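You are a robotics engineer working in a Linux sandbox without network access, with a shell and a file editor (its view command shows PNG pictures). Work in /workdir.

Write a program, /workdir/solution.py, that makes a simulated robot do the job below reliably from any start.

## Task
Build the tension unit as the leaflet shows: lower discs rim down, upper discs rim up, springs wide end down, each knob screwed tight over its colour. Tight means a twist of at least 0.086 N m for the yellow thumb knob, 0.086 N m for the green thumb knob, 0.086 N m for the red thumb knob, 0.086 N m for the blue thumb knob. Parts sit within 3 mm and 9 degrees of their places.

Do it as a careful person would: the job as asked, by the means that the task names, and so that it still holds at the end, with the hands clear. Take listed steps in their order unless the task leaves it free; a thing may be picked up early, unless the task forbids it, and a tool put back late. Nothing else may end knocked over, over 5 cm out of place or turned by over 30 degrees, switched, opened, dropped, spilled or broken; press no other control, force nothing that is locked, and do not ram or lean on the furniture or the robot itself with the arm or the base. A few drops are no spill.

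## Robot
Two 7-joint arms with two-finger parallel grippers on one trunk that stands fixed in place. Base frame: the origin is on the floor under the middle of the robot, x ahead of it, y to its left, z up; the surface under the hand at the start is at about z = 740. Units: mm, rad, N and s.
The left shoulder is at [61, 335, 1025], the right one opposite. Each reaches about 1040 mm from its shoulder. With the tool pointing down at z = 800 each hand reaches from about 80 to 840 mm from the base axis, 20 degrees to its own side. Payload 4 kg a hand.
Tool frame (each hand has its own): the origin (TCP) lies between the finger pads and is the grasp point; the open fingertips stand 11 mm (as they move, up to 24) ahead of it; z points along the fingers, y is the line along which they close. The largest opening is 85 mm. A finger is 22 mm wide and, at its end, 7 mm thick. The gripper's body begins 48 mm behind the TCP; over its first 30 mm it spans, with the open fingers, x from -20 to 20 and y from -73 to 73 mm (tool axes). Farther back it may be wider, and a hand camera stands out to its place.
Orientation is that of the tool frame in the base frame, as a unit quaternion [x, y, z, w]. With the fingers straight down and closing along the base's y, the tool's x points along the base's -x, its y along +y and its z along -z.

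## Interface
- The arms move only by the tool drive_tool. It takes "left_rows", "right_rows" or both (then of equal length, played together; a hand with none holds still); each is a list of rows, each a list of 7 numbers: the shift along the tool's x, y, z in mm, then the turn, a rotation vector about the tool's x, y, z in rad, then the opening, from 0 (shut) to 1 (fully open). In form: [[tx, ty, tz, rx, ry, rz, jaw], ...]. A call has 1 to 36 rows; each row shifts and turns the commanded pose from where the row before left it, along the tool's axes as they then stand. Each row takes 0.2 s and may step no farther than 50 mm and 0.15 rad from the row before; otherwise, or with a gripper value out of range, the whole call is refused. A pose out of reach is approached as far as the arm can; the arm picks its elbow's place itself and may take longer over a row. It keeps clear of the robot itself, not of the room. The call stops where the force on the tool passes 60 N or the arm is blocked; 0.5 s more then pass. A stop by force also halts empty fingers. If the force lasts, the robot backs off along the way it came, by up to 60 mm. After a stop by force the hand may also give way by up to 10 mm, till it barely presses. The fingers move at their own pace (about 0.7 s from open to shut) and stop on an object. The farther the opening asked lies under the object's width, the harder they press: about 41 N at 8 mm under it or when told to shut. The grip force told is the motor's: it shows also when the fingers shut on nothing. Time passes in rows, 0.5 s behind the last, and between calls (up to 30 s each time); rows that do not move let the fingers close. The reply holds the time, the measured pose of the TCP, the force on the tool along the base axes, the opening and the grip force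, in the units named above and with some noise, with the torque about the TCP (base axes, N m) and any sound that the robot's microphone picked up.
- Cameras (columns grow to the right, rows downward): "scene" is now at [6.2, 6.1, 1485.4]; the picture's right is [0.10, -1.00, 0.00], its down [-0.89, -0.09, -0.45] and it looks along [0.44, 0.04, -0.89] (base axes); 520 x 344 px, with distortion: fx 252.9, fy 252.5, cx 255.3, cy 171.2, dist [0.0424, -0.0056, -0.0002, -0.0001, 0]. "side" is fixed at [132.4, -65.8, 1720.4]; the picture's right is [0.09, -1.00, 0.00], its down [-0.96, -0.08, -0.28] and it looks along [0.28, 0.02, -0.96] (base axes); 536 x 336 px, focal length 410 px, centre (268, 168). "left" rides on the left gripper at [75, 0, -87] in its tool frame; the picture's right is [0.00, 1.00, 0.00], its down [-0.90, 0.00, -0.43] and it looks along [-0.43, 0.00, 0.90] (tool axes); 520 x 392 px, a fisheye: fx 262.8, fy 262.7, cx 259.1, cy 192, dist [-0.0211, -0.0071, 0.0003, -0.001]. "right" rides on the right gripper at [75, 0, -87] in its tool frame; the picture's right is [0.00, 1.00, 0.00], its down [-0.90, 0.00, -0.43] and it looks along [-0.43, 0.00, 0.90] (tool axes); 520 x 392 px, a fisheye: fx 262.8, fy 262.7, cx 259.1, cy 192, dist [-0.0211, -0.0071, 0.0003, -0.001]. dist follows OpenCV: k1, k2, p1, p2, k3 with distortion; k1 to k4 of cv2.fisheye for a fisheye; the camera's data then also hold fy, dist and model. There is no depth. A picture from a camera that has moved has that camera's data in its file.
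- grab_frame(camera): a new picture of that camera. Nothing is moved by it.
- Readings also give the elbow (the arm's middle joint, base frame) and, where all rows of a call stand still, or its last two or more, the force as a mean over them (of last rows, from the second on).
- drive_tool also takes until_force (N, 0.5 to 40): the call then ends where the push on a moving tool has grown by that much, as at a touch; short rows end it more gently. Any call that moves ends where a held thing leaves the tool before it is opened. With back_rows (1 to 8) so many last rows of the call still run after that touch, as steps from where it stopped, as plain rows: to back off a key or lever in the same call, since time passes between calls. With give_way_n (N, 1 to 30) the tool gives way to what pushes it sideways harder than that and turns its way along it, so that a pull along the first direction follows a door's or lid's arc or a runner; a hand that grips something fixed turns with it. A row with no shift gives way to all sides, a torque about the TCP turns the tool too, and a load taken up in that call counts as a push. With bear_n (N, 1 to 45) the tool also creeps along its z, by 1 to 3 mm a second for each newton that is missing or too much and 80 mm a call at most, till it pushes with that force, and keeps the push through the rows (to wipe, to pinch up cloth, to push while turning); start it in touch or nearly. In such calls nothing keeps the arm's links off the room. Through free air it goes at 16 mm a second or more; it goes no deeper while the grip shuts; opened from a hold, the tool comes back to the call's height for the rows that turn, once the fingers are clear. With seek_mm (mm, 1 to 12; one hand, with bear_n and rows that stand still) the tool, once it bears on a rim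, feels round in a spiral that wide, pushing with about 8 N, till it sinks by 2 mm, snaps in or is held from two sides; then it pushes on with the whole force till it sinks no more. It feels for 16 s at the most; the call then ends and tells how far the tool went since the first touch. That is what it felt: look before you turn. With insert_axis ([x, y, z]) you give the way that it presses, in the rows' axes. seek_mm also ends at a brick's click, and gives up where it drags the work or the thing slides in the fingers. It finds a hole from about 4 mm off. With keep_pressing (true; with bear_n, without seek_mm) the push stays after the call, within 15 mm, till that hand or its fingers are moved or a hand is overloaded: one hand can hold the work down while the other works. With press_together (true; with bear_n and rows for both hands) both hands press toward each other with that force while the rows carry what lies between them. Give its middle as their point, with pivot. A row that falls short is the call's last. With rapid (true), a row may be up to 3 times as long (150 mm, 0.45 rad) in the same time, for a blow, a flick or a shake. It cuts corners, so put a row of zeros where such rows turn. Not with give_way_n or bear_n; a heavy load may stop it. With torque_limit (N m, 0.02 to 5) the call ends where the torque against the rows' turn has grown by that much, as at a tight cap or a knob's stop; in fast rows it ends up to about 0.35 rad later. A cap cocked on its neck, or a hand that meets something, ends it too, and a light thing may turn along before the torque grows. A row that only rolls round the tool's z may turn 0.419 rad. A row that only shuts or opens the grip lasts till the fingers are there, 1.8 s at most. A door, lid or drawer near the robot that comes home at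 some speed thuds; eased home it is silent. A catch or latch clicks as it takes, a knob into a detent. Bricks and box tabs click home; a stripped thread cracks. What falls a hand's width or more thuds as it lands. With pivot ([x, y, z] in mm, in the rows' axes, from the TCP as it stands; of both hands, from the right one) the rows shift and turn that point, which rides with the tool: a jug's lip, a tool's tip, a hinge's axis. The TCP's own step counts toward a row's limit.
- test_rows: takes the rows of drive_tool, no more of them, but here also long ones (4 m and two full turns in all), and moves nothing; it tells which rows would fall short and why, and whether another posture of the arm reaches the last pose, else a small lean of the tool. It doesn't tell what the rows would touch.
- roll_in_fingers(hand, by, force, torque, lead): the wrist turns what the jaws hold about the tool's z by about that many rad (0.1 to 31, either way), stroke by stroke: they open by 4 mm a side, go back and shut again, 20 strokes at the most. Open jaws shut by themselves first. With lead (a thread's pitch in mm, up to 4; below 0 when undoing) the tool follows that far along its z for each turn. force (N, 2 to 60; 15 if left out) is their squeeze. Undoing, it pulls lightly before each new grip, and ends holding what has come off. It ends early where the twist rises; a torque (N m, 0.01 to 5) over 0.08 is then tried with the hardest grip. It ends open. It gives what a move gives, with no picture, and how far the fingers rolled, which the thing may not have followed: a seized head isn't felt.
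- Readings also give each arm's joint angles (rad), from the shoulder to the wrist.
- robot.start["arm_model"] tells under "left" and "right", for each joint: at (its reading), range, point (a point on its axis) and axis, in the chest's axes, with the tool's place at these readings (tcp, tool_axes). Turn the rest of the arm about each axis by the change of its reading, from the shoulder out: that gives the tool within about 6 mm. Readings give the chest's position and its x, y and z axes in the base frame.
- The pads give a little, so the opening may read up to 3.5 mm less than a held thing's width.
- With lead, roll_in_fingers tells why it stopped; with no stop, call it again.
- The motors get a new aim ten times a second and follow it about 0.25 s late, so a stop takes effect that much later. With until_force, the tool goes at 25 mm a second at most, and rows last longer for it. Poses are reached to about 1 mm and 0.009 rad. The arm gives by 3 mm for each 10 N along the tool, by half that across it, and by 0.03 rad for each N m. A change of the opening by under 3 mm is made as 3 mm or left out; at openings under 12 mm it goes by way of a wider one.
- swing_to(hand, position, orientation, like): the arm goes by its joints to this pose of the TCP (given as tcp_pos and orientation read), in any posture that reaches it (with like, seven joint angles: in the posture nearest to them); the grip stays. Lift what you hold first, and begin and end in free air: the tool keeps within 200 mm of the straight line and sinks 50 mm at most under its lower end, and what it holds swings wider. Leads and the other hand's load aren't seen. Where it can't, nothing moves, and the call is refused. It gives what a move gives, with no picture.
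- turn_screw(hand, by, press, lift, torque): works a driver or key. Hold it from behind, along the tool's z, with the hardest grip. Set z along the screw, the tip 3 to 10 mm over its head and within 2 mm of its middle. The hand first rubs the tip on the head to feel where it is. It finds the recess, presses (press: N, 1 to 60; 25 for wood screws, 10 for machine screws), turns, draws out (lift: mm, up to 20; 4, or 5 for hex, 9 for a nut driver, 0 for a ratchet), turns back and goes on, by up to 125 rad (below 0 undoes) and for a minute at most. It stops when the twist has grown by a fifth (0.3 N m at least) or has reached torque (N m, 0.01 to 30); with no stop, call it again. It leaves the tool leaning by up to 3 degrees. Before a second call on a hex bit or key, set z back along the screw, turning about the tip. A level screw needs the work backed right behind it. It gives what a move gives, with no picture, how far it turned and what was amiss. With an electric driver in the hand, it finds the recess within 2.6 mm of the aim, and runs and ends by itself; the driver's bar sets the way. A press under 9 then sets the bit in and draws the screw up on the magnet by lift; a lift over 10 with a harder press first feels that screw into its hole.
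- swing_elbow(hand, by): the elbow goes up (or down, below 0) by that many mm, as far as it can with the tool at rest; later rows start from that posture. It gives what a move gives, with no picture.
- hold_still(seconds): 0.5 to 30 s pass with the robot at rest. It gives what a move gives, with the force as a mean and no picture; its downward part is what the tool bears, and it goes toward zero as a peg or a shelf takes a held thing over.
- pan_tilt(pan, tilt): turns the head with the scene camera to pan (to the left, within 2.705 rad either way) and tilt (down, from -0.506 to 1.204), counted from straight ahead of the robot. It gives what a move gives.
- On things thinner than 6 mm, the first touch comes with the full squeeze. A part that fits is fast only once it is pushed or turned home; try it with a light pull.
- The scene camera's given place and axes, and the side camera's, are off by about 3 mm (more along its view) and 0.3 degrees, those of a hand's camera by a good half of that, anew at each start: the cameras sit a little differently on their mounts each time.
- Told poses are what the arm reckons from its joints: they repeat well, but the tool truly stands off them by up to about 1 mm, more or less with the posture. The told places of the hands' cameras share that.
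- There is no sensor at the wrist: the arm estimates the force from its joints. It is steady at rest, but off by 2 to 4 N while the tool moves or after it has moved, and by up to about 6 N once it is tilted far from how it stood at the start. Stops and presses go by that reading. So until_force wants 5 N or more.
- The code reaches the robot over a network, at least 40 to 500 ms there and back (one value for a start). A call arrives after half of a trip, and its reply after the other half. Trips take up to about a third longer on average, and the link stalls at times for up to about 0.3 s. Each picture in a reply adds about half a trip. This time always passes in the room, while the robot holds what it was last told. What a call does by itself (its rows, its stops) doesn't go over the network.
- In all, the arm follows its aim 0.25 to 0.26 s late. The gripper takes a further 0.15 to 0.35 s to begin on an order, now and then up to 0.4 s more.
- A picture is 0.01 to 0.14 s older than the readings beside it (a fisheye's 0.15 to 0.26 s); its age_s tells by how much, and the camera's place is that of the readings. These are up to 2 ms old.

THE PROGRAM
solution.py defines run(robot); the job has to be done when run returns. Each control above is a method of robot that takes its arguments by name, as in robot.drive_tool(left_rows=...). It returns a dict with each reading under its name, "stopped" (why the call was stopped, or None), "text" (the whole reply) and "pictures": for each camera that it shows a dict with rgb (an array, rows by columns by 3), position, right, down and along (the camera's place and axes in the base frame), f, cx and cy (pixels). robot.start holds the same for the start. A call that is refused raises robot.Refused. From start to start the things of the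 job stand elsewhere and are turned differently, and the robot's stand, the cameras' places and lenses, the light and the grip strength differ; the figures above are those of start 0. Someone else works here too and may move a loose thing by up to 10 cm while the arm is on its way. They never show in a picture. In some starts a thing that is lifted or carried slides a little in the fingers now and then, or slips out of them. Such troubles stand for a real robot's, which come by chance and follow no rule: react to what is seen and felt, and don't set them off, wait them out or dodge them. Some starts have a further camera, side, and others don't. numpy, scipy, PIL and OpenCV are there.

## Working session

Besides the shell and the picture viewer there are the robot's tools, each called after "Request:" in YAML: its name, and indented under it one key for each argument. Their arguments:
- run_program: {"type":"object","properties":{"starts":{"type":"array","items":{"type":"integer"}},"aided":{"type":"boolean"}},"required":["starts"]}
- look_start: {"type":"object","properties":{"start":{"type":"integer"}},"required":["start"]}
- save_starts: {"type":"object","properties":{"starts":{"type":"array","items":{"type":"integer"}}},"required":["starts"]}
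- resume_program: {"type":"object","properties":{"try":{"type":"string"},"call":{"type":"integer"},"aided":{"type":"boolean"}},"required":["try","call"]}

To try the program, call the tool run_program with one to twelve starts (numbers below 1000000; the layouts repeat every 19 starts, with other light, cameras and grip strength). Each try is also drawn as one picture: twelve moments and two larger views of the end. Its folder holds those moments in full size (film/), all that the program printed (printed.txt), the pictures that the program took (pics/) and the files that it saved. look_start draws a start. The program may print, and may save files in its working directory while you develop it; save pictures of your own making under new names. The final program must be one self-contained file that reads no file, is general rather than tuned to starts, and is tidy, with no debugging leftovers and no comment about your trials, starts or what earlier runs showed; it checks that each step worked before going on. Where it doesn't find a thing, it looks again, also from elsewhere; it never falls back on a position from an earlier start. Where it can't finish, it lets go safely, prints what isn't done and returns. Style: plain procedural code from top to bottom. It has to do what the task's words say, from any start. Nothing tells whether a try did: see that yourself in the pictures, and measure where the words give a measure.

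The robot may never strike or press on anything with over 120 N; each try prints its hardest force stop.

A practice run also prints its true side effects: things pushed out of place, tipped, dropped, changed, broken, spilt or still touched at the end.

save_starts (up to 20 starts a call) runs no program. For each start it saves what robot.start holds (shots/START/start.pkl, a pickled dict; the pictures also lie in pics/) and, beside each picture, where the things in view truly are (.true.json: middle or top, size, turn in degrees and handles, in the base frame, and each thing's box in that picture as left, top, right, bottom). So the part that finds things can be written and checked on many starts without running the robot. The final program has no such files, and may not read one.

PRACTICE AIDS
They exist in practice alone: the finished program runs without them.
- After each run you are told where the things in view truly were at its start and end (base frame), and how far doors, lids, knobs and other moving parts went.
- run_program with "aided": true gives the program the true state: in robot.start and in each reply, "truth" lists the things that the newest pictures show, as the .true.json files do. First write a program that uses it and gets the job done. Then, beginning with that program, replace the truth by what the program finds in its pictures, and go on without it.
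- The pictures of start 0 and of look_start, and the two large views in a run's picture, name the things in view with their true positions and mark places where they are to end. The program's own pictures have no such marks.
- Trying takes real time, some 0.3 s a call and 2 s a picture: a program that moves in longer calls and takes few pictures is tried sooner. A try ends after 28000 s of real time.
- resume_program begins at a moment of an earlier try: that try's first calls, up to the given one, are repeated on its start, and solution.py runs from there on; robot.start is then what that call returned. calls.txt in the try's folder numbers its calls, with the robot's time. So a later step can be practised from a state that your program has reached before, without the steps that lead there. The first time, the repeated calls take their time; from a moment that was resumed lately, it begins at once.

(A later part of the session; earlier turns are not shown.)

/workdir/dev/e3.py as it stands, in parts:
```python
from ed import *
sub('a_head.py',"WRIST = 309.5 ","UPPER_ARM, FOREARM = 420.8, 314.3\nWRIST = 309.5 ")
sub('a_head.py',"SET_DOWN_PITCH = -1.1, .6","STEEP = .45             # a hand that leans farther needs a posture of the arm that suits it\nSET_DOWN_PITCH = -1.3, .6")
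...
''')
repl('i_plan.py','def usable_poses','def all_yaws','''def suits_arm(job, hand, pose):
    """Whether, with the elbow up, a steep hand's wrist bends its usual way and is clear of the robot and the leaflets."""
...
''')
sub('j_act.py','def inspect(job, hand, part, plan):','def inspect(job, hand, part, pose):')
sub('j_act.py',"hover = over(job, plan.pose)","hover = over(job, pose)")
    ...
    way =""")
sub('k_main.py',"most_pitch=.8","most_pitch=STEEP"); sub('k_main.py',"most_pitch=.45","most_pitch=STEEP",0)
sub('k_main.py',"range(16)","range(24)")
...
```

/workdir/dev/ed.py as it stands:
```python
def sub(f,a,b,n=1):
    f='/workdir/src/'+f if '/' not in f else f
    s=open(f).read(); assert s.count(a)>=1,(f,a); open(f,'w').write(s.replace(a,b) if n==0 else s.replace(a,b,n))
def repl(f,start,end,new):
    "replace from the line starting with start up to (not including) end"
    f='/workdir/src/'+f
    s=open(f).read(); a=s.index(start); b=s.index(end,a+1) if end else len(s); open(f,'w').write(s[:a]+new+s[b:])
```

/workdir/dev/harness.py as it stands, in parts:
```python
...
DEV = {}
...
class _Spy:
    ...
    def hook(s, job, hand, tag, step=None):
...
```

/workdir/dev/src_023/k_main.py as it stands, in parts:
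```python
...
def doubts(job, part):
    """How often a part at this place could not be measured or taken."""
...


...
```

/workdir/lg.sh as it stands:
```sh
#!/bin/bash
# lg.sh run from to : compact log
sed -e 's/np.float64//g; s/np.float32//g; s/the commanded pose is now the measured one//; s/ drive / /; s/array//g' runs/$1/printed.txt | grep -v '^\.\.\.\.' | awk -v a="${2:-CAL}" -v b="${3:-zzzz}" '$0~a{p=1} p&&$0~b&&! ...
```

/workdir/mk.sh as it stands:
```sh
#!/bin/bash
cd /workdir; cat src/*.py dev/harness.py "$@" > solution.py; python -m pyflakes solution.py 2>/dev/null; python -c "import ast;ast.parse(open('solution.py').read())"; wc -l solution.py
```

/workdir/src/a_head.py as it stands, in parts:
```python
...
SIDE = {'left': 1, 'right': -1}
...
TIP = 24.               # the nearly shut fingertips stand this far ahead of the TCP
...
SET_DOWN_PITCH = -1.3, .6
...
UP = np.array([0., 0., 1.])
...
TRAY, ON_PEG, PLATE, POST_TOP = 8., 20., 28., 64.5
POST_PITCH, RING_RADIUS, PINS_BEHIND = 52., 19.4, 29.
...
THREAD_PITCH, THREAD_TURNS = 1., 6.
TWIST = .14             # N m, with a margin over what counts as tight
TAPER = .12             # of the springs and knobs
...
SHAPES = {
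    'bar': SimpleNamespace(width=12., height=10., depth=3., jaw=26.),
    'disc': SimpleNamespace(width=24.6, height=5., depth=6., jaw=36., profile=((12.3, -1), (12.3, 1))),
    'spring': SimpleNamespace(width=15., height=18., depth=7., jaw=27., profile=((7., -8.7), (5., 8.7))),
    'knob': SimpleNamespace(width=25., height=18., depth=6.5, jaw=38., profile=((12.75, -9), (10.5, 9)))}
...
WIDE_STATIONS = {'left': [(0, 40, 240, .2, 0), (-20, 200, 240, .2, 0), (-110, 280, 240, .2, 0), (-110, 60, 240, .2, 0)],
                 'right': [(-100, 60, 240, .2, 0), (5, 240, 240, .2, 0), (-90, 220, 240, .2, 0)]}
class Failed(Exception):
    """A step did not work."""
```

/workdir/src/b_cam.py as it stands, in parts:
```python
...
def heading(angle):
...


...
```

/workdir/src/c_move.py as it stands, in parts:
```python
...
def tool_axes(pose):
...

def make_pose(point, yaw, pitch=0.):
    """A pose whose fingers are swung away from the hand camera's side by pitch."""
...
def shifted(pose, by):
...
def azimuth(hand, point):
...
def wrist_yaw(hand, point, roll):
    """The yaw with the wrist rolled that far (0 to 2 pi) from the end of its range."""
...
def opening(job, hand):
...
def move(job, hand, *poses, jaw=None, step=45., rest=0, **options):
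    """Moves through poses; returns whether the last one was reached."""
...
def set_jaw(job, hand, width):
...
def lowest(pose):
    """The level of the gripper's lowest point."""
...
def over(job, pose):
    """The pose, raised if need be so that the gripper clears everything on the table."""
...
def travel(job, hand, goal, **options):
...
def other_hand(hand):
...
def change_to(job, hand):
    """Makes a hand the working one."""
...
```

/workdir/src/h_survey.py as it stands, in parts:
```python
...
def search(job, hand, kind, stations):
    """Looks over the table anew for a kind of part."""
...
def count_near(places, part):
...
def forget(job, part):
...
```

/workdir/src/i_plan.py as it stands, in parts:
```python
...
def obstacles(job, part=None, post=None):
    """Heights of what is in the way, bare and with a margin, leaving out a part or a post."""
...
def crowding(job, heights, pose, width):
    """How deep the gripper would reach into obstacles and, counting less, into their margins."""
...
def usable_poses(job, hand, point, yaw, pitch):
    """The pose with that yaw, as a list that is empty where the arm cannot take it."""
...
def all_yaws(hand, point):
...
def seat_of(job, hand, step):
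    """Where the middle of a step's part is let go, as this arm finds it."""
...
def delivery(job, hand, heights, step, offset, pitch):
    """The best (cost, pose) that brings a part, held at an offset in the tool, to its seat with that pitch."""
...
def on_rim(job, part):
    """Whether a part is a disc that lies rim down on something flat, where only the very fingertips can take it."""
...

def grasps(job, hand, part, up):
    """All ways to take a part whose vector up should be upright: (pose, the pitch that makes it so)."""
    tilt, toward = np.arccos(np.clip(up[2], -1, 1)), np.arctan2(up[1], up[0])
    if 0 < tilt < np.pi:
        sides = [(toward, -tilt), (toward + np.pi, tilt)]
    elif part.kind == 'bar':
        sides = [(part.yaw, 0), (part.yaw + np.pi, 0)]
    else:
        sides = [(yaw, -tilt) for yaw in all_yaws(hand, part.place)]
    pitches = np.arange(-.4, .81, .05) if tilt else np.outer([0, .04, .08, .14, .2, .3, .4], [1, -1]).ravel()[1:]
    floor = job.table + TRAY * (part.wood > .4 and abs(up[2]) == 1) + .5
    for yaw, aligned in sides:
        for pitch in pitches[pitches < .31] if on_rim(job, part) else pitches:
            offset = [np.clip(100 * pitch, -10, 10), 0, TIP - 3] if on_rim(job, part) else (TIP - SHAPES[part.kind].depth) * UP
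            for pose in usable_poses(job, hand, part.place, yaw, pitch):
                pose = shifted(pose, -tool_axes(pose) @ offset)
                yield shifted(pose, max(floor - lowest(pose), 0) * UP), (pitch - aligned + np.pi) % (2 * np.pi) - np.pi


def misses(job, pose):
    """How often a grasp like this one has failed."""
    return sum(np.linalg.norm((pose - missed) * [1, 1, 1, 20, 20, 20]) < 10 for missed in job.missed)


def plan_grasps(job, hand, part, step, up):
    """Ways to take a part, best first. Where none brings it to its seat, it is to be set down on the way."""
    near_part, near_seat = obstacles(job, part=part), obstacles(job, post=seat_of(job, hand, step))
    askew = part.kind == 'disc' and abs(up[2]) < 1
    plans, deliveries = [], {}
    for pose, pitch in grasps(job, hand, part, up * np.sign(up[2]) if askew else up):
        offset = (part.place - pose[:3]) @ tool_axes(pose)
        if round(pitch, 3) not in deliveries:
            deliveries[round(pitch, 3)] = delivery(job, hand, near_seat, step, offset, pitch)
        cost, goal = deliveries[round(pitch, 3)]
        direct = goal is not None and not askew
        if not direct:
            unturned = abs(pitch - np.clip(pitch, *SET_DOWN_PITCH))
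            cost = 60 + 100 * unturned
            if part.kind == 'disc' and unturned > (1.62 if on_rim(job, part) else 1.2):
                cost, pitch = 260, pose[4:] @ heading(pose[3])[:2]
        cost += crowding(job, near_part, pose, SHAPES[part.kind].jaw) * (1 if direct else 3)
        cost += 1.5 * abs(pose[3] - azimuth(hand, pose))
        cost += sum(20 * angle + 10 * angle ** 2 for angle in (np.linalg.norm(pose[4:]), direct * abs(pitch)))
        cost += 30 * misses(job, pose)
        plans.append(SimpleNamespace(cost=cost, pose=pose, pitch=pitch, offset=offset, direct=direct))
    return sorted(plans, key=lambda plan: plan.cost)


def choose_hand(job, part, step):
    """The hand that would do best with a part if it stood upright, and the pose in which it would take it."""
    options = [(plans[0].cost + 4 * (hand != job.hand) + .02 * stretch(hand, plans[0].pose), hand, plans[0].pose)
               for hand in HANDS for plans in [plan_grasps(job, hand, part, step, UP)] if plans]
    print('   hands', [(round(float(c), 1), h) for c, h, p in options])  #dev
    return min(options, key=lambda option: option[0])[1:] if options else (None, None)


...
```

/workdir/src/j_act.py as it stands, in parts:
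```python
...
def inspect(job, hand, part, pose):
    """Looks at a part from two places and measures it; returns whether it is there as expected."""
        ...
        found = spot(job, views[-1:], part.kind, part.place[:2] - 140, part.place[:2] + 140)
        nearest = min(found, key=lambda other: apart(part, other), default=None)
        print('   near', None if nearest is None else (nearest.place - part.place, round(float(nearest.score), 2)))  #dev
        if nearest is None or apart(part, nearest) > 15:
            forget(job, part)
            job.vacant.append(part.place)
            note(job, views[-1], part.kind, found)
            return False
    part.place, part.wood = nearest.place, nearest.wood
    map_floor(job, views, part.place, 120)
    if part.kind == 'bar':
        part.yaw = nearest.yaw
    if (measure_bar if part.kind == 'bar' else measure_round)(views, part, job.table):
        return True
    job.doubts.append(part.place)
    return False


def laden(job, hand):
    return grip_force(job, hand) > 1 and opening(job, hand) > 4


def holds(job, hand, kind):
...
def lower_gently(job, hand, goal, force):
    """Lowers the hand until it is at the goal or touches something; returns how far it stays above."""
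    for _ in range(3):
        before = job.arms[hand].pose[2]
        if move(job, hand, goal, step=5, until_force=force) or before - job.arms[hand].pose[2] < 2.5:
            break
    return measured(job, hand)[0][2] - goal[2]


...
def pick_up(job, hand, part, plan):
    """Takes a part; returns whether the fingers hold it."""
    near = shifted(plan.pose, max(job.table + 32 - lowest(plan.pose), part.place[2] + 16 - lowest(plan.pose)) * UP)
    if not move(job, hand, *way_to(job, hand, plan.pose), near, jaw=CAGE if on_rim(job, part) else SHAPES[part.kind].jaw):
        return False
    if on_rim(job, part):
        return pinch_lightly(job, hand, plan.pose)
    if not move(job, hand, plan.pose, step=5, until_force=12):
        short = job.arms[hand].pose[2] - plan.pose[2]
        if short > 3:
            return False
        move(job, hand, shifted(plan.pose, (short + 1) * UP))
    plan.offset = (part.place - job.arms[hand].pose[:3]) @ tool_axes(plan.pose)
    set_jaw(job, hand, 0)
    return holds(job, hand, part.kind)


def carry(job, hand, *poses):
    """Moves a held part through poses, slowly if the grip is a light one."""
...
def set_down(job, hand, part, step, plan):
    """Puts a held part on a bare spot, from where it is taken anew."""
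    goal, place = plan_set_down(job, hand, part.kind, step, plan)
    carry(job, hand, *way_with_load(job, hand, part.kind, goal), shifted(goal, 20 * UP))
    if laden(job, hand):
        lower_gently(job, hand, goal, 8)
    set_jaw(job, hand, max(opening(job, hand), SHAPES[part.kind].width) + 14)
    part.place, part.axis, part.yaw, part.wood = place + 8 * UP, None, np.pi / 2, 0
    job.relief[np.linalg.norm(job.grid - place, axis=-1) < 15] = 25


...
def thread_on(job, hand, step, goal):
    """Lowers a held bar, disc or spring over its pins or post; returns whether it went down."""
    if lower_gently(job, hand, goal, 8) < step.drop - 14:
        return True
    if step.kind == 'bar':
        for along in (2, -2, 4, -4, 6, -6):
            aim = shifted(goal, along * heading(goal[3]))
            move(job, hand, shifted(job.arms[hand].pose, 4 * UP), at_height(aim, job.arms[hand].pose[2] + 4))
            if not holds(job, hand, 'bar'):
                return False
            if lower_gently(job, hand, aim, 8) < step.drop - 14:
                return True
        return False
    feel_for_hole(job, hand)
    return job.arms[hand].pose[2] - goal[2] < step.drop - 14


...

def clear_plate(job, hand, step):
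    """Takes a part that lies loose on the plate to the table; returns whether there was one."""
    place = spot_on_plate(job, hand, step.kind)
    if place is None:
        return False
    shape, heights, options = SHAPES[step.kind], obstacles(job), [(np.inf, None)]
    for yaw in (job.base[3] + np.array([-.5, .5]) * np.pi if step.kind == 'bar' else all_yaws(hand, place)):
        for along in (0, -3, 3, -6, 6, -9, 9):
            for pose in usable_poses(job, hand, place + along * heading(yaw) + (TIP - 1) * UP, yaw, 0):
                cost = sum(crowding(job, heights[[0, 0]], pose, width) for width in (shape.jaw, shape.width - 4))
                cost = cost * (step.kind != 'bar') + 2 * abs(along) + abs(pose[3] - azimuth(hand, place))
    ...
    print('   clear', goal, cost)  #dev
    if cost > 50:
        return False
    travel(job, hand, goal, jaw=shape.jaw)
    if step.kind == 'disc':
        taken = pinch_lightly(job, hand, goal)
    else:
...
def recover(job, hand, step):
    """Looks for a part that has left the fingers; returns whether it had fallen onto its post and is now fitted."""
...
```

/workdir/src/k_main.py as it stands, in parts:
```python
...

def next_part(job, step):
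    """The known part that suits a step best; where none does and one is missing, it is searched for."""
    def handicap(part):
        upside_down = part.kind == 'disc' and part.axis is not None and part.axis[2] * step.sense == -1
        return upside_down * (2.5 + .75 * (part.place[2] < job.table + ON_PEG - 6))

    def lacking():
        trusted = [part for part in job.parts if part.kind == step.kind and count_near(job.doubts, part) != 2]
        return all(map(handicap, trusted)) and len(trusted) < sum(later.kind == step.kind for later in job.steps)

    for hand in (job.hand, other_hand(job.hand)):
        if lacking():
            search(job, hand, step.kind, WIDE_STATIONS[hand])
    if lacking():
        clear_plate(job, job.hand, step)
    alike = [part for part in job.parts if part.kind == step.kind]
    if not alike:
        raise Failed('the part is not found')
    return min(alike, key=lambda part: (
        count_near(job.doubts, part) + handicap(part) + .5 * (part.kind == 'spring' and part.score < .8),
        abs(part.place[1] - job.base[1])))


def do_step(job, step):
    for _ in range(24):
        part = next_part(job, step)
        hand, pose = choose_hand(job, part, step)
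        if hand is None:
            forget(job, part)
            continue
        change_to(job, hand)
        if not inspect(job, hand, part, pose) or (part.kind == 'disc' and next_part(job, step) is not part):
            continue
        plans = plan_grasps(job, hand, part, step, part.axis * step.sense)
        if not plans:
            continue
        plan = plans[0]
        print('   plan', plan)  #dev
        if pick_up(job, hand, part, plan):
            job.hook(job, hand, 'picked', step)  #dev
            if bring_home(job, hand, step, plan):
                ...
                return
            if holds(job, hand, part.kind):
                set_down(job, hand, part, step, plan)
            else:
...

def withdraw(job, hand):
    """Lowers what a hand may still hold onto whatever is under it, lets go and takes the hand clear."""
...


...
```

```bash
cd /workdir; W=220 ./lg.sh 030_start17 "STEP lower disc at green" "STEP upper" | grep -v "costs" | head -48; grep CAL runs/030_start17/printed.txt
```

```text
STEP lower disc at green
   hands [(12.5, 'left'), (37.3, 'right')]
   #49 t=101.8 l n=12  [507.2, 377.8, 854.1] yaw 0.538 z(0.001 0.002) op 36.4 g 0.1 F [-1.3, -1.3, -0.3] Tz -0.09 q [-0.55  1.77  0.42  0.86  2.33] 
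   #50 pic left t=None
   near (([0., 4., 0.]), 0.87)
   #51 t=103.6 l n=3  [450.9, 344.6, 853.5] yaw 0.538 z(0.003 0.003) op 36.4 g 0.0 F [-0.4, 0.4, -0.4] Tz -0.12 q [-0.57  1.96  0.41  0.76  2.24] 
   #52 pic left t=None
   near (([0., 2., 0.]), 0.85)
   rim -0.20403361 6.0 756.7406132871068 0.8849242
   fit disc [451.71 346.42 758.23] [0. 0. 1.] misfit 0.046 moved [ 0.47  0.02 -0.5 ]
   plan namespace(cost=(3.98182341726892), pose=([451.71, 346.42, 776.23,   0.15,   0.  ,   0.  ]), pitch=(0.0), offset=([ 0.,  0., 18.]), direct=True)
   #53 t=106.6 l n=7  [451.9, 345.9, 798.3] yaw 0.150 z(-0.002 0.004) op 36.4 g 0.1 F [-0.9, -0.8, -0.2] Tz -0.09 q [-0.56  2.    0.59  0.64  2.48] 
   #54 t=108.3 l n=5 {'until_force': 12} [451.9, 346.3, 776.3] yaw 0.150 z(-0.002 0.004) op 36.4 g 0.1 F [-1.6, 0.7, 0.1] Tz -0.03 q [-0.52  2.02  0.63  0.58  2.44] 
   #55 t=109.8 l n=1  [451.7, 346.4, 776.2] yaw 0.150 z(0.000 -0.006) op 24.4 g 28.2 F [-2.4, 1.4, 0.0] Tz -0.06 q [-0.52  2.02  0.63  0.58  2.44] 
   #56 t=113.5 l n=15  [517.1, 166.6, 833.5] yaw 0.156 z(0.002 -0.006) op 24.4 g 29.0 F [-1.0, 0.0, 0.7] Tz -0.18 q [-0.59  1.66  0.5   0.89  2.22] 
   #57 t=115.8 l n=8 {'until_force': 8} [517.1, 166.4, 797.1] yaw 0.156 z(0.002 -0.006) op 24.4 g 28.9 F [0.0, -1.1, 2.1] Tz 0.02 q [-0.55  1.69  0.54  0.81  2.19] 
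   #58 t=116.9 l n=1  [517.2, 166.6, 796.8] yaw 0.156 z(0.002 0.004) op 33.6 g 0.0 F [-0.1, -0.2, 1.6] Tz -0.04 q [-0.55  1.68  0.54  0.82  2.19] 
STEP lower disc at red
   hands [(12.3, 'left'), (31.5, 'right')]
   #59 t=120.2 l n=11  [466.6, 373.4, 854.3] yaw 0.204 z(0.002 0.000) op 36.4 g 0.0 F [-1.0, -0.5, -0.4] Tz -0.16 q [-0.63  1.9   0.46  0.81  2.61] 
   #60 pic left t=None
   near (([0., 2., 0.]), 0.86)
   #61 t=121.9 l n=3  [402.5, 360.2, 853.7] yaw 0.204 z(0.002 0.000) op 36.4 g 0.0 F [-0.2, 0.3, 0.0] Tz -0.04 q [-0.66  2.11  0.45  0.7   2.57] 
   #62 pic left t=None
   near (([-2.,  2.,  0.]), 0.85)
   rim -0.22674608 5.5 756.232117231212 0.9155601
   fit disc [402.13 363.16 758.23] [0. 0. 1.] misfit 0.033 moved [ 0.89  0.76 -0.5 ]
   plan namespace(cost=(5.30523512590338), pose=([402.13, 363.16, 776.23,   0.21,   0.  ,   0.  ]), pitch=(0.0), offset=([ 0.,  0., 18.]), direct=True)
   #63 t=124.3 l n=4  [401.6, 363.3, 798.6] yaw 0.204 z(0.000 0.000) op 36.4 g 0.0 F [0.0, 0.6, -0.3] Tz -0.05 q [-0.54  2.16  0.59  0.53  2.45] 
   #64 t=126.0 l n=5 {'until_force': 12} [401.9, 363.0, 776.5] yaw 0.204 z(0.000 0.000) op 36.4 g 0.0 F [-1.4, 0.3, 1.0] Tz -0.04 q [-0.47  2.18  0.65  0.46  2.4 ] 
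   #65 t=127.3 l n=1  [402.0, 363.0, 776.7] yaw 0.212 z(0.002 0.000) op 24.8 g 28.7 F [-0.9, 0.4, 1.3] Tz -0.09 q [-0.47  2.18  0.64  0.46  2.39] 
   #66 t=131.2 l n=16  [517.9, 114.6, 832.9] yaw -0.064 z(0.000 0.004) op 23.6 g 28.1 F [0.5, 0.6, 0.2] Tz 0.0 q [-0.61  1.58  0.53  0.95  2.34] 
   #67 t=133.0 l n=8 {'until_force': 8} [518.1, 114.7, 819.4] yaw -0.064 z(0.000 0.004) op 23.6 g 28.1 F [-0.9, 1.0, 1.1] Tz -0.06 q [-0.6   1.59  0.55  0.92  2.33] ['stopped in row 5 (left hand): the force on the tool c
   #68 t=134.2 l n=5 {'until_force': 8} [518.4, 114.5, 819.1] yaw -0.064 z(0.000 0.004) op 23.6 g 29.4 F [-0.5, 0.3, -0.5] Tz -0.08 q [-0.6   1.58  0.55  0.92  2.33] ['stopped in row 3 (left hand): the force on the tool 
   #69 t=135.7 l n=1  [518.4, 114.5, 819.0] yaw -0.064 z(0.000 0.004) op 32.8 g 0.0 F [-0.3, 0.4, -0.6] Tz -0.09 q [-0.6   1.58  0.55  0.92  2.33] 
STEP lower disc at blue
   hands [(13.0, 'left'), (38.8, 'right')]
   #70 t=142.4 l n=28  [292.9, 403.7, 853.3] yaw 2.741 z(0.001 -0.006) op 35.6 g 0.0 F [-0.4, -0.7, -0.4] Tz -0.18 q [ 0.06  2.41 -0.04  0.52  0.76] 
   #71 pic left t=None
   near (([2., 2., 0.]), 0.85)
   #72 t=144.2 l n=3  [353.5, 378.2, 853.6] yaw 2.749 z(-0.003 -0.004) op 35.6 g 0.1 F [-1.0, 0.0, 0.2] Tz -0.07 q [ 0.04  2.26 -0.03  0.58  0.59] 
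   #73 pic left t=None
   near (([0., 0., 0.]), 0.79)
   rim -0.26622725 4.5 757.4428475837578 0.8421471
   fit disc [353.   380.17 758.23] [0. 0. 1.] misfit 0.022 moved [-0.24  1.77 -0.5 ]
   plan namespace(cost=(16.032617562951692), pose=([353.  , 380.17, 776.23,   1.32,   0.  ,   0.  ]), pitch=(0.0), offset=([ 0.,  0., 18.]), direct=True)
   #74 t=148.7 l n=15  [353.2, 380.2, 797.7] yaw 1.321 z(0.001 -0.007) op 35.6 g 0.0 F [-0.6, -0.2, -1.2] Tz -0.08 q [-0.23  2.32  0.27  0.37  1.72] 
   #75 t=150.4 l n=5 {'until_force': 12} [353.1, 379.7, 776.2] yaw 1.320 z(-0.001 0.002) op 35.6 g 0.0 F [-0.8, 0.3, 1.1] Tz -0.06 q [-0.17  2.33  0.31  0.29  1.68] 
CAL right [517.23 139.97 767.29  -0.  ] -0.04989818183405685 [-1.36  1.5  -2.52] [ 0.16 -0.09 -0.14]
CAL left [517.24 140.4  768.17  -0.  ] -0.002780763763248242 [ 0.99 -1.3   0.81] [-0.02 -0.2  -0.31]
```

```bash
cd /workdir; W=330 ./lg.sh 030_start17 "STEP spring at green" | grep -E "#31[3-9] |#35[4-9] |plan" | head -20; ls runs/030_start17/pics | wc -l; ls runs/030_start17/film
```

```text
   plan namespace(cost=(0.44420585431723), pose=([443.12, -45.85, 773.71,  -0.66,   0.  ,   0.  ]), pitch=(0.0), offset=([ 0.,  0., 17.]), direct=True)
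   #313 pic left t=None
   plan namespace(cost=(82.41252109375482), pose=([422.58, 160.45, 766.62,   4.14,  -0.22,  -0.34]), pitch=(-1.291051133127071), offset=([ 2.05,  0.  , 21.84]), direct=False)
   #314 t=587.9 l n=36  [422.5, 159.8, 826.5] yaw -2.145 z(-0.215 -0.331) op 27.2 g 0.1 F [-0.5, -0.5, 0.5] Tz -0.14 q [-0.39  1.87 -0.2   0.79 -1.06] 
   #315 t=588.8 l n=1  [422.9, 159.7, 798.0] yaw -2.144 z(-0.212 -0.332) op 27.2 g 0.1 F [-1.5, -0.8, 0.8] Tz -0.06 q [-0.39  1.88 -0.18  0.72 -1.06] 
   #316 t=590.9 l n=7 {'until_force': 12} [422.5, 160.5, 767.3] yaw -2.145 z(-0.213 -0.330) op 27.2 g 0.0 F [-0.6, -0.8, 1.0] Tz -0.13 q [-0.38  1.9  -0.18  0.64 -1.03] 
   #317 t=592.5 l n=1  [422.5, 160.5, 767.6] yaw -2.145 z(-0.213 -0.330) op 13.6 g 28.4 F [-0.4, -0.8, 1.5] Tz -0.15 q [-0.38  1.9  -0.18  0.64 -1.04] 
   #318 t=597.4 l n=32  [386.4, 196.4, 816.3] yaw 2.159 z(-0.341 -0.724) op 0.0 g 21.8 F [-1.3, -1.0, 0.1] Tz -0.25 q [-1.09  1.85  0.25  0.93  0.58] ['stopped in row 21 (left hand): the held thing left the tool; ']
   #319 t=598.9 l n=1  [386.6, 195.9, 816.6] yaw 2.160 z(-0.343 -0.723) op 28.8 g 0.1 F [-1.9, -1.2, 0.2] Tz -0.24 q [-1.09  1.85  0.25  0.93  0.58] ['heard: thud, thud']
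   plan namespace(cost=(1.8092058543172298), pose=([495.42, -46.87, 773.73,   0.31,   0.  ,   0.  ]), pitch=(0.0), offset=([ 0.,  0., 17.]), direct=True)
   plan namespace(cost=(13.808220304620686), pose=([548.51, -48.23, 773.35,  -0.54,  -0.03,   0.02]), pitch=(-0.040000000000000036), offset=([-0.,  0., 17.]), direct=True)
   #354 pic left t=None
   plan namespace(cost=(71.01690844896955), pose=([431.43, 126.36, 766.62,  -0.39,   0.37,  -0.15]), pitch=(-1.3123608024323117), offset=([ 2.01,  0.  , 21.76]), direct=False)
   #355 t=662.3 l n=7  [431.4, 126.4, 797.9] yaw -0.386 z(0.357 -0.148) op 26.8 g 0.0 F [-0.6, -1.2, 0.5] Tz 0.03 q [-1.23  2.29  1.78  0.98  1.39] 
   #356 t=664.4 l n=7 {'until_force': 12} [431.0, 126.5, 766.7] yaw -0.388 z(0.362 -0.147) op 26.8 g 0.0 F [0.7, -1.6, 1.6] Tz 0.1 q [-1.16  2.31  1.92  1.02  1.29] 
   #357 t=665.6 l n=1  [430.2, 125.5, 768.4] yaw -0.388 z(0.364 -0.149) op 12.4 g 28.7 F [-0.5, -2.4, 5.8] Tz -0.07 q [-1.16  2.31  1.91  1.01  1.29] 
   #358 t=667.0 l n=25  [431.1, 126.2, 811.5] yaw -0.386 z(0.365 -0.145) op 0.0 g 22.7 F [-0.4, -1.1, -0.6] Tz -0.13 q [-1.25  2.29  1.74  0.98  1.41] ['stopped in row 2 (left hand): the held thing left the tool; ']
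   #359 t=668.3 l n=1  [431.1, 126.0, 811.3] yaw -0.386 z(0.365 -0.147) op 28.8 g 0.0 F [-0.4, -1.0, -0.7] Tz -0.13 q [-1.25  2.29  1.74  0.98  1.41] 
   plan namespace(cost=(45.478450742764664), pose=([472.78, 124.07, 766.06,   3.16,   0.  ,   0.  ]), pitch=(0.0), offset=([ 0.,  0., 17.]), direct=True)
   plan namespace(cost=(107.15781453981513), pose=([476.93, 121.23, 766.55,   2.45,  -0.27,   0.22]), pitch=(0.10408823947785395), offset=([ 0.28,  0.  , 17.78]), direct=True)
282
00_0s.png
01_41s.png
02_77s.png
03_116s.png
04_150s.png
05_214s.png
06_270s.png
07_373s.png
08_463s.png
09_642s.png
10_752s.png
11_846s.png
```

```bash
cd /workdir; cat > dev/depths.py <<'E'
import re,glob,sys,collections
H={'eyelet':33.5,'lower':38,'upper':46,'spring':54}
out=collections.defaultdict(list)
for f in sorted(sum([glob.glob('/workdir/runs/%s_*/printed.txt'%r) for r in sys.argv[1:]],[])):
    L=open(f).read().replace('np.float64','').replace('array','').split('\n'); step=None; seq=[]; off=None
    for l in L:
        if l.startswith('STEP'): step=l.split()[1]; seq=[]
        m=re.search(r'plan .*offset=\(\[(.*?)\]\).*direct=(\w+)',l)
        if m: off=float(m.group(1).split(',')[2]); direct=m.group(2)=='True'; seq=[]
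        m=re.search(r"#(\d+) .*n=(\d+) (\{.*?\})? *\[(.*?)\] .* op (\S+) g (\S+)",l)
        if m and step in H and off and direct:
            z=float(m.group(4).split(',')[2]); o=m.group(3) or ''
            if "'until_force': 8" in o: seq.append(round(z-off-740-H[step],1))
            elif 'seek' in o: seq+=['S',round(z-off-740-H[step],1)]
            elif seq and float(m.group(6))<1: out[step].append((tuple(seq),f[14:25],m.group(1))); seq=[]; off=None
for k,v in out.items():
    clean=[s[0] for s,_,_ in v if len(s)==1]
    print(k,len(v),'clean',len(clean),min(clean),max(clean))
    print('   ',[s for s,_,_ in v if len(s)>1])
E
python dev/depths.py 01? 023 030
```

```text
eyelet 42 clean 38 -27.6 3.8
    [(11.4, 0.4), (14.9, 1.6), (14.1, 0.6), (-28.8, -28.8)]
lower 146 clean 127 -31.9 2.0
    [(25.1, 25.0, 'S', -3.5), (26.0, 26.0, 'S', -2.3), (26.4, 26.2, 'S', -2.8), (26.1, 26.1, 'S', -2.5), (25.9, 0.5), (-26.5, -26.2), (26.3, 26.2, 'S', -2.8), (23.3, 22.4), (26.1, 24.4, 'S', -4.0), (25.6, 25.6, 'S', -2.7), (25.9, 25.9, 'S', -2.6), (26.4, 26.4, 'S', -2.2), (23.8, 0.3), (25.8, 25.8, 'S', -3.0), (23.9, 0.0), (23.8, 22.6), (25.3, 25.2, 'S', -4.1), (26.2, 25.9, 'S', -4.0), (23.4, 23.1)]
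upper 126 clean 85 -45.8 1.5
    [(22.0, -0.2), (21.8, 21.9, 'S', -5.1), (24.4, 24.4, 'S', -3.1), (21.7, 21.2, 'S', -6.2), (22.3, 0.5), (24.7, 24.5, 'S', -2.2), (24.7, 25.2, 'S', -2.4), (24.5, 24.3, 'S', -2.3), (24.5, 24.4, 'S', -2.6), (23.7, 23.6, 'S', -3.7), (23.4, 1.6), (22.9, 21.6, 'S', -2.3), (21.2, -0.2), (20.3, 0.3), (20.7, 20.5, 'S', -5.2), (20.9, 20.8, 'S', -5.7), (19.7, 18.8, 'S', -6.2), (21.4, 21.1, 'S', -5.6), (21.4, 21.3, 'S', -5.6), (20.7, 20.4, 'S', -5.3), (21.3, 21.0, 'S', -5.5), (21.1, 0.8), (21.5, 21.5, 'S', -5.7), (21.5, 21.4, 'S', -5.3), (20.8, 20.6, 'S', -5.0), (20.8, 20.8, 'S', -5.2), (21.4, 21.2, 'S', -6.0), (20.7, 20.7, 'S', -5.1), (21.5, 21.5, 'S', -5.3), (21.1, 20.7, 'S', -4.7), (18.9, 19.0, 'S', -5.3), (20.6, 20.2, 'S', -5.2), (21.4, 21.2, 'S', -5.2), (19.9, 19.8, 'S', -5.8), (20.7, 20.9, 'S', -5.6), (22.6, 22.5, 'S', -6.8), (21.1, 20.4, 'S', -5.4), (21.2, -0.1), (17.0, 16.8, 'S', -6.6), (20.5, 19.5, 'S', -5.3), (21.0, 20.6, 'S', -5.3)]
spring 109 clean 108 -48.8 1.6
    [(-0.2, -3.2, -8.1)]
```

```bash
cd /workdir/dev; python - <<'E'
from ed import *
sub('j_act.py',"< step.drop - 14","< HOME",0)
sub('a_head.py',"TWIST = .14 ","HOME = 8.               # a part that sinks this near to its goal has gone over its post\nTWIST = .14 ")
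sub('j_act.py',"opening(job, hand) > 4","opening(job, hand) > 7.5")
sub('j_act.py','''    set_jaw(job, hand, 0)
    return holds(job, hand, part.kind)


def carry''','''    set_jaw(job, hand, 0)
    return holds(job, hand, part.kind) if plan.direct else laden(job, hand)


def carry''')
sub('j_act.py',"        lower_gently(job, hand, goal, 8)\n    set_jaw","        lower_gently(job, hand, shifted(goal, -2 * UP), 8)\n    set_jaw")
sub('k_main.py',"            if holds(job, hand, part.kind):\n","            if laden(job, hand):\n")

repl('i_plan.py','def grasps','def misses','''def lying(part, up):
    """Whether a part is a spring or knob on its side."""
    return part.kind not in ('bar', 'disc') and abs(up[2]) < .5


def grasps(job, hand, part, up):
    """All ways to take a part whose vector up should be upright: (pose, the pitch that makes it so)."""
    tilt, toward = np.arccos(np.clip(up[2], -1, 1)), np.arctan2(up[1], up[0])
    if 0 < tilt < np.pi:
        sides = [(toward, -tilt), (toward + np.pi, tilt)]
    elif part.kind == 'bar':
        sides = [(part.yaw, 0), (part.yaw + np.pi, 0)]
    else:
        sides = [(yaw, -tilt) for yaw in all_yaws(hand, part.place)]
    pitches = np.arange(-.4, .81, .05) if tilt else np.outer([0, .04, .08, .14, .2, .3, .4], [1, -1]).ravel()[1:]
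    aim, depth, corner = part.place, SHAPES[part.kind].depth, 0
    if on_rim(job, part):
        # Only the lower corners of leaning fingertips get down to the rim.
        pitches, depth, corner = pitches[pitches < .31], 3, 10
    elif lying(part, up):
        # Both corners stay under the axis, and the wide end juts out so that the part can be stood on it.
        pitches, aim = pitches[22 * abs(pitches) < SHAPES[part.kind].width / 2 - 4], aim + 3.5 * up
    floor = job.table + TRAY * (part.wood > .4 and abs(up[2]) == 1) + .5
    for yaw, aligned in sides:
        for pitch in pitches:
            for pose in usable_poses(job, hand, aim, yaw, pitch):
                pose = shifted(pose, -tool_axes(pose) @ [corner * np.clip(10 * pitch, -1, 1), 0, TIP - depth])
                yield shifted(pose, max(floor - lowest(pose), 0) * UP), (pitch - aligned + np.pi) % (2 * np.pi) - np.pi


''')
repl('i_plan.py','def plan_grasps','def choose_hand','''def plan_grasps(job, hand, part, step, up):
    """Ways to take a part, best first. Where none brings it to its seat, it is to be set down on the way:
    turned toward upright if the hand can turn it far enough, else just where there is more room."""
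    near_part, near_seat = obstacles(job, part=part), obstacles(job, post=seat_of(job, hand, step))
    askew = part.kind == 'disc' and abs(up[2]) < 1
    ways = list(grasps(job, hand, part, up * np.sign(up[2]) if askew else up))
    if lying(part, up):
        ways += [(pose, np.pi) for pose, _ in grasps(job, hand, part, UP)]
    plans, deliveries = [], {}
    for pose, pitch in ways:
        offset = (part.place - pose[:3]) @ tool_axes(pose)
        if round(pitch, 3) not in deliveries:
            deliveries[round(pitch, 3)] = delivery(job, hand, near_seat, step, offset, pitch)
        cost, goal = deliveries[round(pitch, 3)]
        direct = goal is not None and not askew
        if not direct:
            unturned = abs(pitch - np.clip(pitch, *SET_DOWN_PITCH))
            cost = 60 + 100 * unturned
            if unturned > (.7 if lying(part, up) else 1.2 if part.kind == 'disc' and not on_rim(job, part) else 1.62):
                cost, pitch = 125 if lying(part, up) else 260, pose[4:] @ heading(pose[3])[:2]
        cost += crowding(job, near_part, pose, SHAPES[part.kind].jaw) * (1 if direct else 3)
        cost += 1.5 * abs(pose[3] - azimuth(hand, pose)) + 30 * misses(job, pose)
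        cost += sum(20 * angle + 10 * angle ** 2 for angle in (np.linalg.norm(pose[4:]), direct * abs(pitch)))
        plans.append(SimpleNamespace(cost=cost, pose=pose, pitch=pitch, offset=offset, direct=direct))
    return sorted(plans, key=lambda plan: plan.cost)


''')

sub('j_act.py','def clear_plate','''def drag_forward(job, hand, place):
    """With the shut fingertips on top of a part, draws it between two posts to the front of the plate."""
    base = job.arms[hand].base
    forward, along = heading(base[3]), heading(base[3] + np.pi / 2)
    aside = (place - base[:3]) @ along
    lane = POST_PITCH * np.round(aside / POST_PITCH)
    points = [place + (lane - aside + np.clip(aside - lane, -4, 4)) * along, base[:3] + lane * along - 18 * forward]
    for yaw in (base[3] + SIDE[hand] * turn for turn in (0, np.pi)):
        for pose in usable_poses(job, hand, points[0] + (TIP + 1) * UP, yaw, 0):
            travel(job, hand, pose, jaw=0)
            lower_gently(job, hand, pose, 6)
            move(job, hand, shifted(job.arms[hand].pose, (points[1] - points[0]) * [1, 1, 0]), step=4, bear_n=6)
            return


def clear_plate''')
sub('j_act.py','''    if cost > 50:
        return False
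''','''    if cost > 50:
        drag_forward(job, hand, place)
        return True
''')
sub('j_act.py','"""Takes a part that lies loose on the plate to the table; returns whether there was one."""','"""Works a part that lies loose on the plate toward the table; returns whether there was one."""')
sub('j_act.py','''    for _ in range(3):
        if ahead < -130''','''    for _ in range(4):
        if ahead < -130''')

repl('k_main.py','def next_part','def withdraw','''def next_part(job, step):
    """The known part that suits a step best; where none does and one is missing, it is searched for."""
    def faint(part):
        return part.kind == 'spring' and part.score < .8

    def upside_down(part):
        return part.kind == 'disc' and part.axis is not None and part.axis[2] * step.sense == -1

    def lacking():
        trusted = [part for part in job.parts if part.kind == step.kind and not faint(part) and count_near(job.doubts, part) != 2]
        return all(map(upside_down, trusted)) and len(trusted) < sum(later.kind == step.kind for later in job.steps)

    def handicap(part):
        low = part.place[2] < job.table + ON_PEG - 6
        return count_near(job.doubts, part) + 3.5 * faint(part) + upside_down(part) * (2.5 + low)

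    for hand in (job.hand, other_hand(job.hand)):
        if lacking():
            search(job, hand, step.kind, WIDE_STATIONS[hand])
    for _ in range(4):
        if not lacking() or not clear_plate(job, job.hand, step):
            break
    alike = [part for part in job.parts if part.kind == step.kind]
    if not alike:
        raise Failed('the part is not found')
    return min(alike, key=lambda part: (handicap(part), abs(part.place[1] - job.base[1])))


def do_step(job, step):
    for _ in range(36):
        part = next_part(job, step)
        hand, pose = choose_hand(job, part, step)
        if hand is None:
            forget(job, part)
            continue
        change_to(job, hand)
        if not inspect(job, hand, part, pose) or (part.kind == 'disc' and next_part(job, step) is not part):
            continue
        plans = plan_grasps(job, hand, part, step, part.axis * step.sense)
        if not plans:
            job.doubts.append(part.place)
            continue
        plan = plans[0]
        print('   plan', plan)  #dev
        if not pick_up(job, hand, part, plan):
            print('MISSED')  #dev
            job.doubts.append(part.place)
            job.missed.append(plan.pose)
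            set_jaw(job, hand, SHAPES[part.kind].jaw)
            continue
        job.hook(job, hand, 'picked', step)  #dev
        if bring_home(job, hand, step, plan):
            forget(job, part)
            return
        if laden(job, hand):
            set_down(job, hand, part, step, plan)
            continue
        print('LOST', job.arms[hand].pose)  #dev
        forget(job, part)
        if recover(job, hand, step):
            return
    raise Failed('it did not work in many attempts')


''')
sub('j_act.py',"    part.place, part.wood = nearest.place, nearest.wood\n","    part.place, part.wood, part.score = nearest.place, nearest.wood, max(part.score, nearest.score)\n")
E
cd ..; cat > dev/sc3.py <<'E'

# scenario: drop one kind of part over the table again and again
_home = bring_home; _n = [0]
def bring_home(job, hand, step, plan):
    if not plan.direct: return False
    _n[0] += 1; print('STOOD', _n[0])
    if _n[0] % 7 == 0: return _home(job, hand, step, plan)
    p = job.base[:3] + [_rng.uniform(-100, -55), _rng.uniform(-70, 70), 0]; p[2] = job.table + 60
    pose = job.arms[hand].pose
    goal = make_pose(p, wrist_yaw(hand, p, _rng.uniform(1, 2.5)), -.9)
    move(job, hand, over(job, pose), over(job, goal), goal); set_jaw(job, hand, 45)
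    return False
_steps = make_steps
def make_steps(colours):
    s = _steps(colours); return [s[9], s[10], s[13]]
DEV.update(noscrew=True, dots=0)
start_thread = lambda job, hand, goal: True
_run1 = run
def run(robot):
    global _rng
    _rng = np.random.default_rng(int(robot.start['pictures']['scene']['rgb'].sum())); _run1(robot)
    print(('.' * 100 + '\n') * 22)
E
./mk.sh dev/sc3.py
```

```text
1474 solution.py
```

```bash
cd /workdir/dev; python - <<'E'
from ed import *
sub('k_main.py',"        plan = plans[0]\n","        plan = plans[0]\n        change_to(job, hand)\n")
E
cd ..; ./mk.sh dev/sc3.py
```

```text
1475 solution.py
```

Request:
run_program:
  starts: [3,8]

```text
start 3: the program ran to its end; ended at 951 s after 518 calls; force stops 0; side effects: none; picture: runs/031_start3/film.png
truly, at the start (base frame, mm): eyelet bar middle [463.0, 543.0, 750.0], turned 177.0 degrees; tension disc middle [462.0, 404.0, 758.0], turned 95.0 degrees; tension disc middle [457.0, 454.0, 761.0], turned 95.0 degrees; tension spring middle [453.0, 43.0, 757.0], turned -91.0 degrees; tension disc middle [513.0, 409.0, 758.0], turned 95.0 degrees; tension disc middle [509.0, 458.0, 761.0], turned 95.0 degrees; tension spring middle [505.0, 43.0, 757.0], turned -91.0 degrees; tension disc middle [565.0, 413.0, 758.0], turned 95.0 degrees; tension disc middle [561.0, 463.0, 761.0], turned 95.0 degrees; tension spring middle [557.0, 42.0, 757.0], turned -91.0 degrees; tension disc middle [617.0, 418.0, 758.0], turned 95.0 degrees; tension disc middle [613.0, 468.0, 761.0], turned 95.0 degrees; tension spring middle [609.0, 42.0, 757.0], turned -91.0 degrees; yellow thumb knob middle [556.0, -8.0, 757.0], turned -91.0 degrees; green thumb knob middle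 [423.0, 131.0, 749.0], turned -167.0 degrees; red thumb knob middle [683.0, -13.0, 749.0], turned 131.0 degrees
truly, at the end (base frame, mm): eyelet bar middle [463.0, 543.0, 750.0], turned 177.0 degrees; tension disc middle [462.0, 403.0, 760.0], turned 127.0 degrees; tension disc middle [455.0, 450.0, 761.0], turned 96.0 degrees; tension spring middle [518.0, 272.0, 746.0], turned 123.0 degrees; tension disc middle [506.0, 404.0, 760.0], turned 72.0 degrees; tension disc middle [507.0, 455.0, 761.0], turned 96.0 degrees; tension spring middle [567.0, 318.0, 785.0], turned 69.0 degrees; tension disc middle [564.0, 411.0, 758.0], turned 96.0 degrees; tension disc middle [559.0, 460.0, 761.0], turned 96.0 degrees; tension spring middle [519.0, 189.0, 746.0], turned -178.0 degrees; tension disc middle [616.0, 416.0, 758.0], turned 96.0 degrees; tension disc middle [610.0, 466.0, 761.0], turned 96.0 degrees; tension spring middle [509.0, 202.0, 746.0], turned 138.0 degrees; yellow thumb knob middle [556.0, -8.0, 757.0], turned -91.0 degrees; green thumb knob middle [423.0, 131.0, 749.0], turned -167.0 degrees; red thumb knob middle [683.0, -13.0, 749.0], turned 131.0 degrees
ray([ -78., -104.,    0.]), 0.9)
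Not done: spring at green, knob at yellow (it did not work in many attempts)
   #518 t=951.1 drive l n=14  [289.6, 590.6, 1010.5] yaw 1.443 z(-0.001 0.002) op 27.6 g 0.0 F [-0.5, 0.5, -0.8] Tz -0.04 q [-1.58  1.8   0.62  1.38  1.84] 
cpu 87.1

....................................................................................................
....................................................................................................
....................................................................................................
....................................................................................................
....................................................................................................
....................................................................................................
....................................................................................................
....................................................................................................
....................................................................................................
....................................................................................................
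....................................................................................................
....................................................................................................
....................................................................................................
....................................................................................................
....................................................................................................
....................................................................................................
....................................................................................................
....................................................................................................
....................................................................................................
....................................................................................................
....................................................................................................
....................................................................................................

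start 8: the program ran to its end; ended at 1020 s after 496 calls; force stops 0; side effects: none; picture: runs/031_start8/film.png
truly, at the start (base frame, mm): eyelet bar middle [571.0, 65.0, 750.0], turned -78.0 degrees; tension disc middle [562.0, 327.0, 758.0], turned 69.0 degrees; tension disc middle [580.0, 374.0, 761.0], turned 69.0 degrees; tension spring middle [606.0, -99.0, 757.0], turned -93.0 degrees; tension disc middle [610.0, 309.0, 758.0], turned 69.0 degrees; tension disc middle [628.0, 355.0, 761.0], turned 69.0 degrees; tension spring middle [658.0, -102.0, 757.0], turned -93.0 degrees; tension disc middle [659.0, 290.0, 758.0], turned 69.0 degrees; tension disc middle [677.0, 337.0, 761.0], turned 69.0 degrees; tension spring middle [710.0, -105.0, 757.0], turned -93.0 degrees; tension disc middle [707.0, 272.0, 758.0], turned 69.0 degrees; tension disc middle [725.0, 318.0, 761.0], turned 69.0 degrees; tension spring middle [762.0, -107.0, 757.0], turned -93.0 degrees; yellow thumb knob middle [637.0, 63.0, 749.0], turned -19.0 degrees; green thumb knob middle [545.0, -137.0, 749.0], turned 127.0 degrees; red thumb knob middle [786.0, -48.0, 749.0], turned -131.0 degrees
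truly, at the end (base frame, mm): eyelet bar middle [587.0, 156.0, 750.0], turned -78.0 degrees; tension disc middle [563.0, 326.0, 758.0], turned 69.0 degrees; tension disc middle [580.0, 373.0, 761.0], turned 69.0 degrees; tension spring middle [575.0, 215.0, 757.0], turned 28.0 degrees; tension disc middle [611.0, 308.0, 758.0], turned 69.0 degrees; tension disc middle [628.0, 355.0, 761.0], turned 69.0 degrees; tension disc middle [659.0, 290.0, 758.0], turned 69.0 degrees; tension disc middle [677.0, 336.0, 761.0], turned 69.0 degrees; tension spring middle [674.0, 176.0, 746.0], turned 179.0 degrees; tension disc middle [708.0, 271.0, 758.0], turned 69.0 degrees; tension disc middle [725.0, 318.0, 761.0], turned 69.0 degrees; tension spring middle [625.0, 89.0, 746.0], turned -109.0 degrees; yellow thumb knob middle [637.0, 63.0, 749.0], turned -20.0 degrees; green thumb knob middle [545.0, -137.0, 749.0], turned 127.0 degrees; red thumb knob middle [786.0, -48.0, 749.0], turned -131.0 degrees; blue thumb knob middle [656.0, -152.0, 757.0], turned -93.0 degrees
-0.29  0.53  0.3   1.64  0.06] 
Not done: spring at green, knob at yellow (it did not work in many attempts)
   #496 t=1019.9 drive l n=19  [288.6, 589.5, 1010.8] yaw 1.442 z(0.006 0.005) op 27.2 g 0.1 F [-0.4, -1.4, -1.3] Tz -0.07 q [-0.94  1.82  0.2   1.19  2.33] 
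cpu 78.7

....................................................................................................
....................................................................................................
....................................................................................................
....................................................................................................
....................................................................................................
....................................................................................................
....................................................................................................
....................................................................................................
....................................................................................................
....................................................................................................
....................................................................................................
....................................................................................................
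....................................................................................................
....................................................................................................
....................................................................................................
....................................................................................................
....................................................................................................
....................................................................................................
....................................................................................................
....................................................................................................
....................................................................................................
....................................................................................................
```

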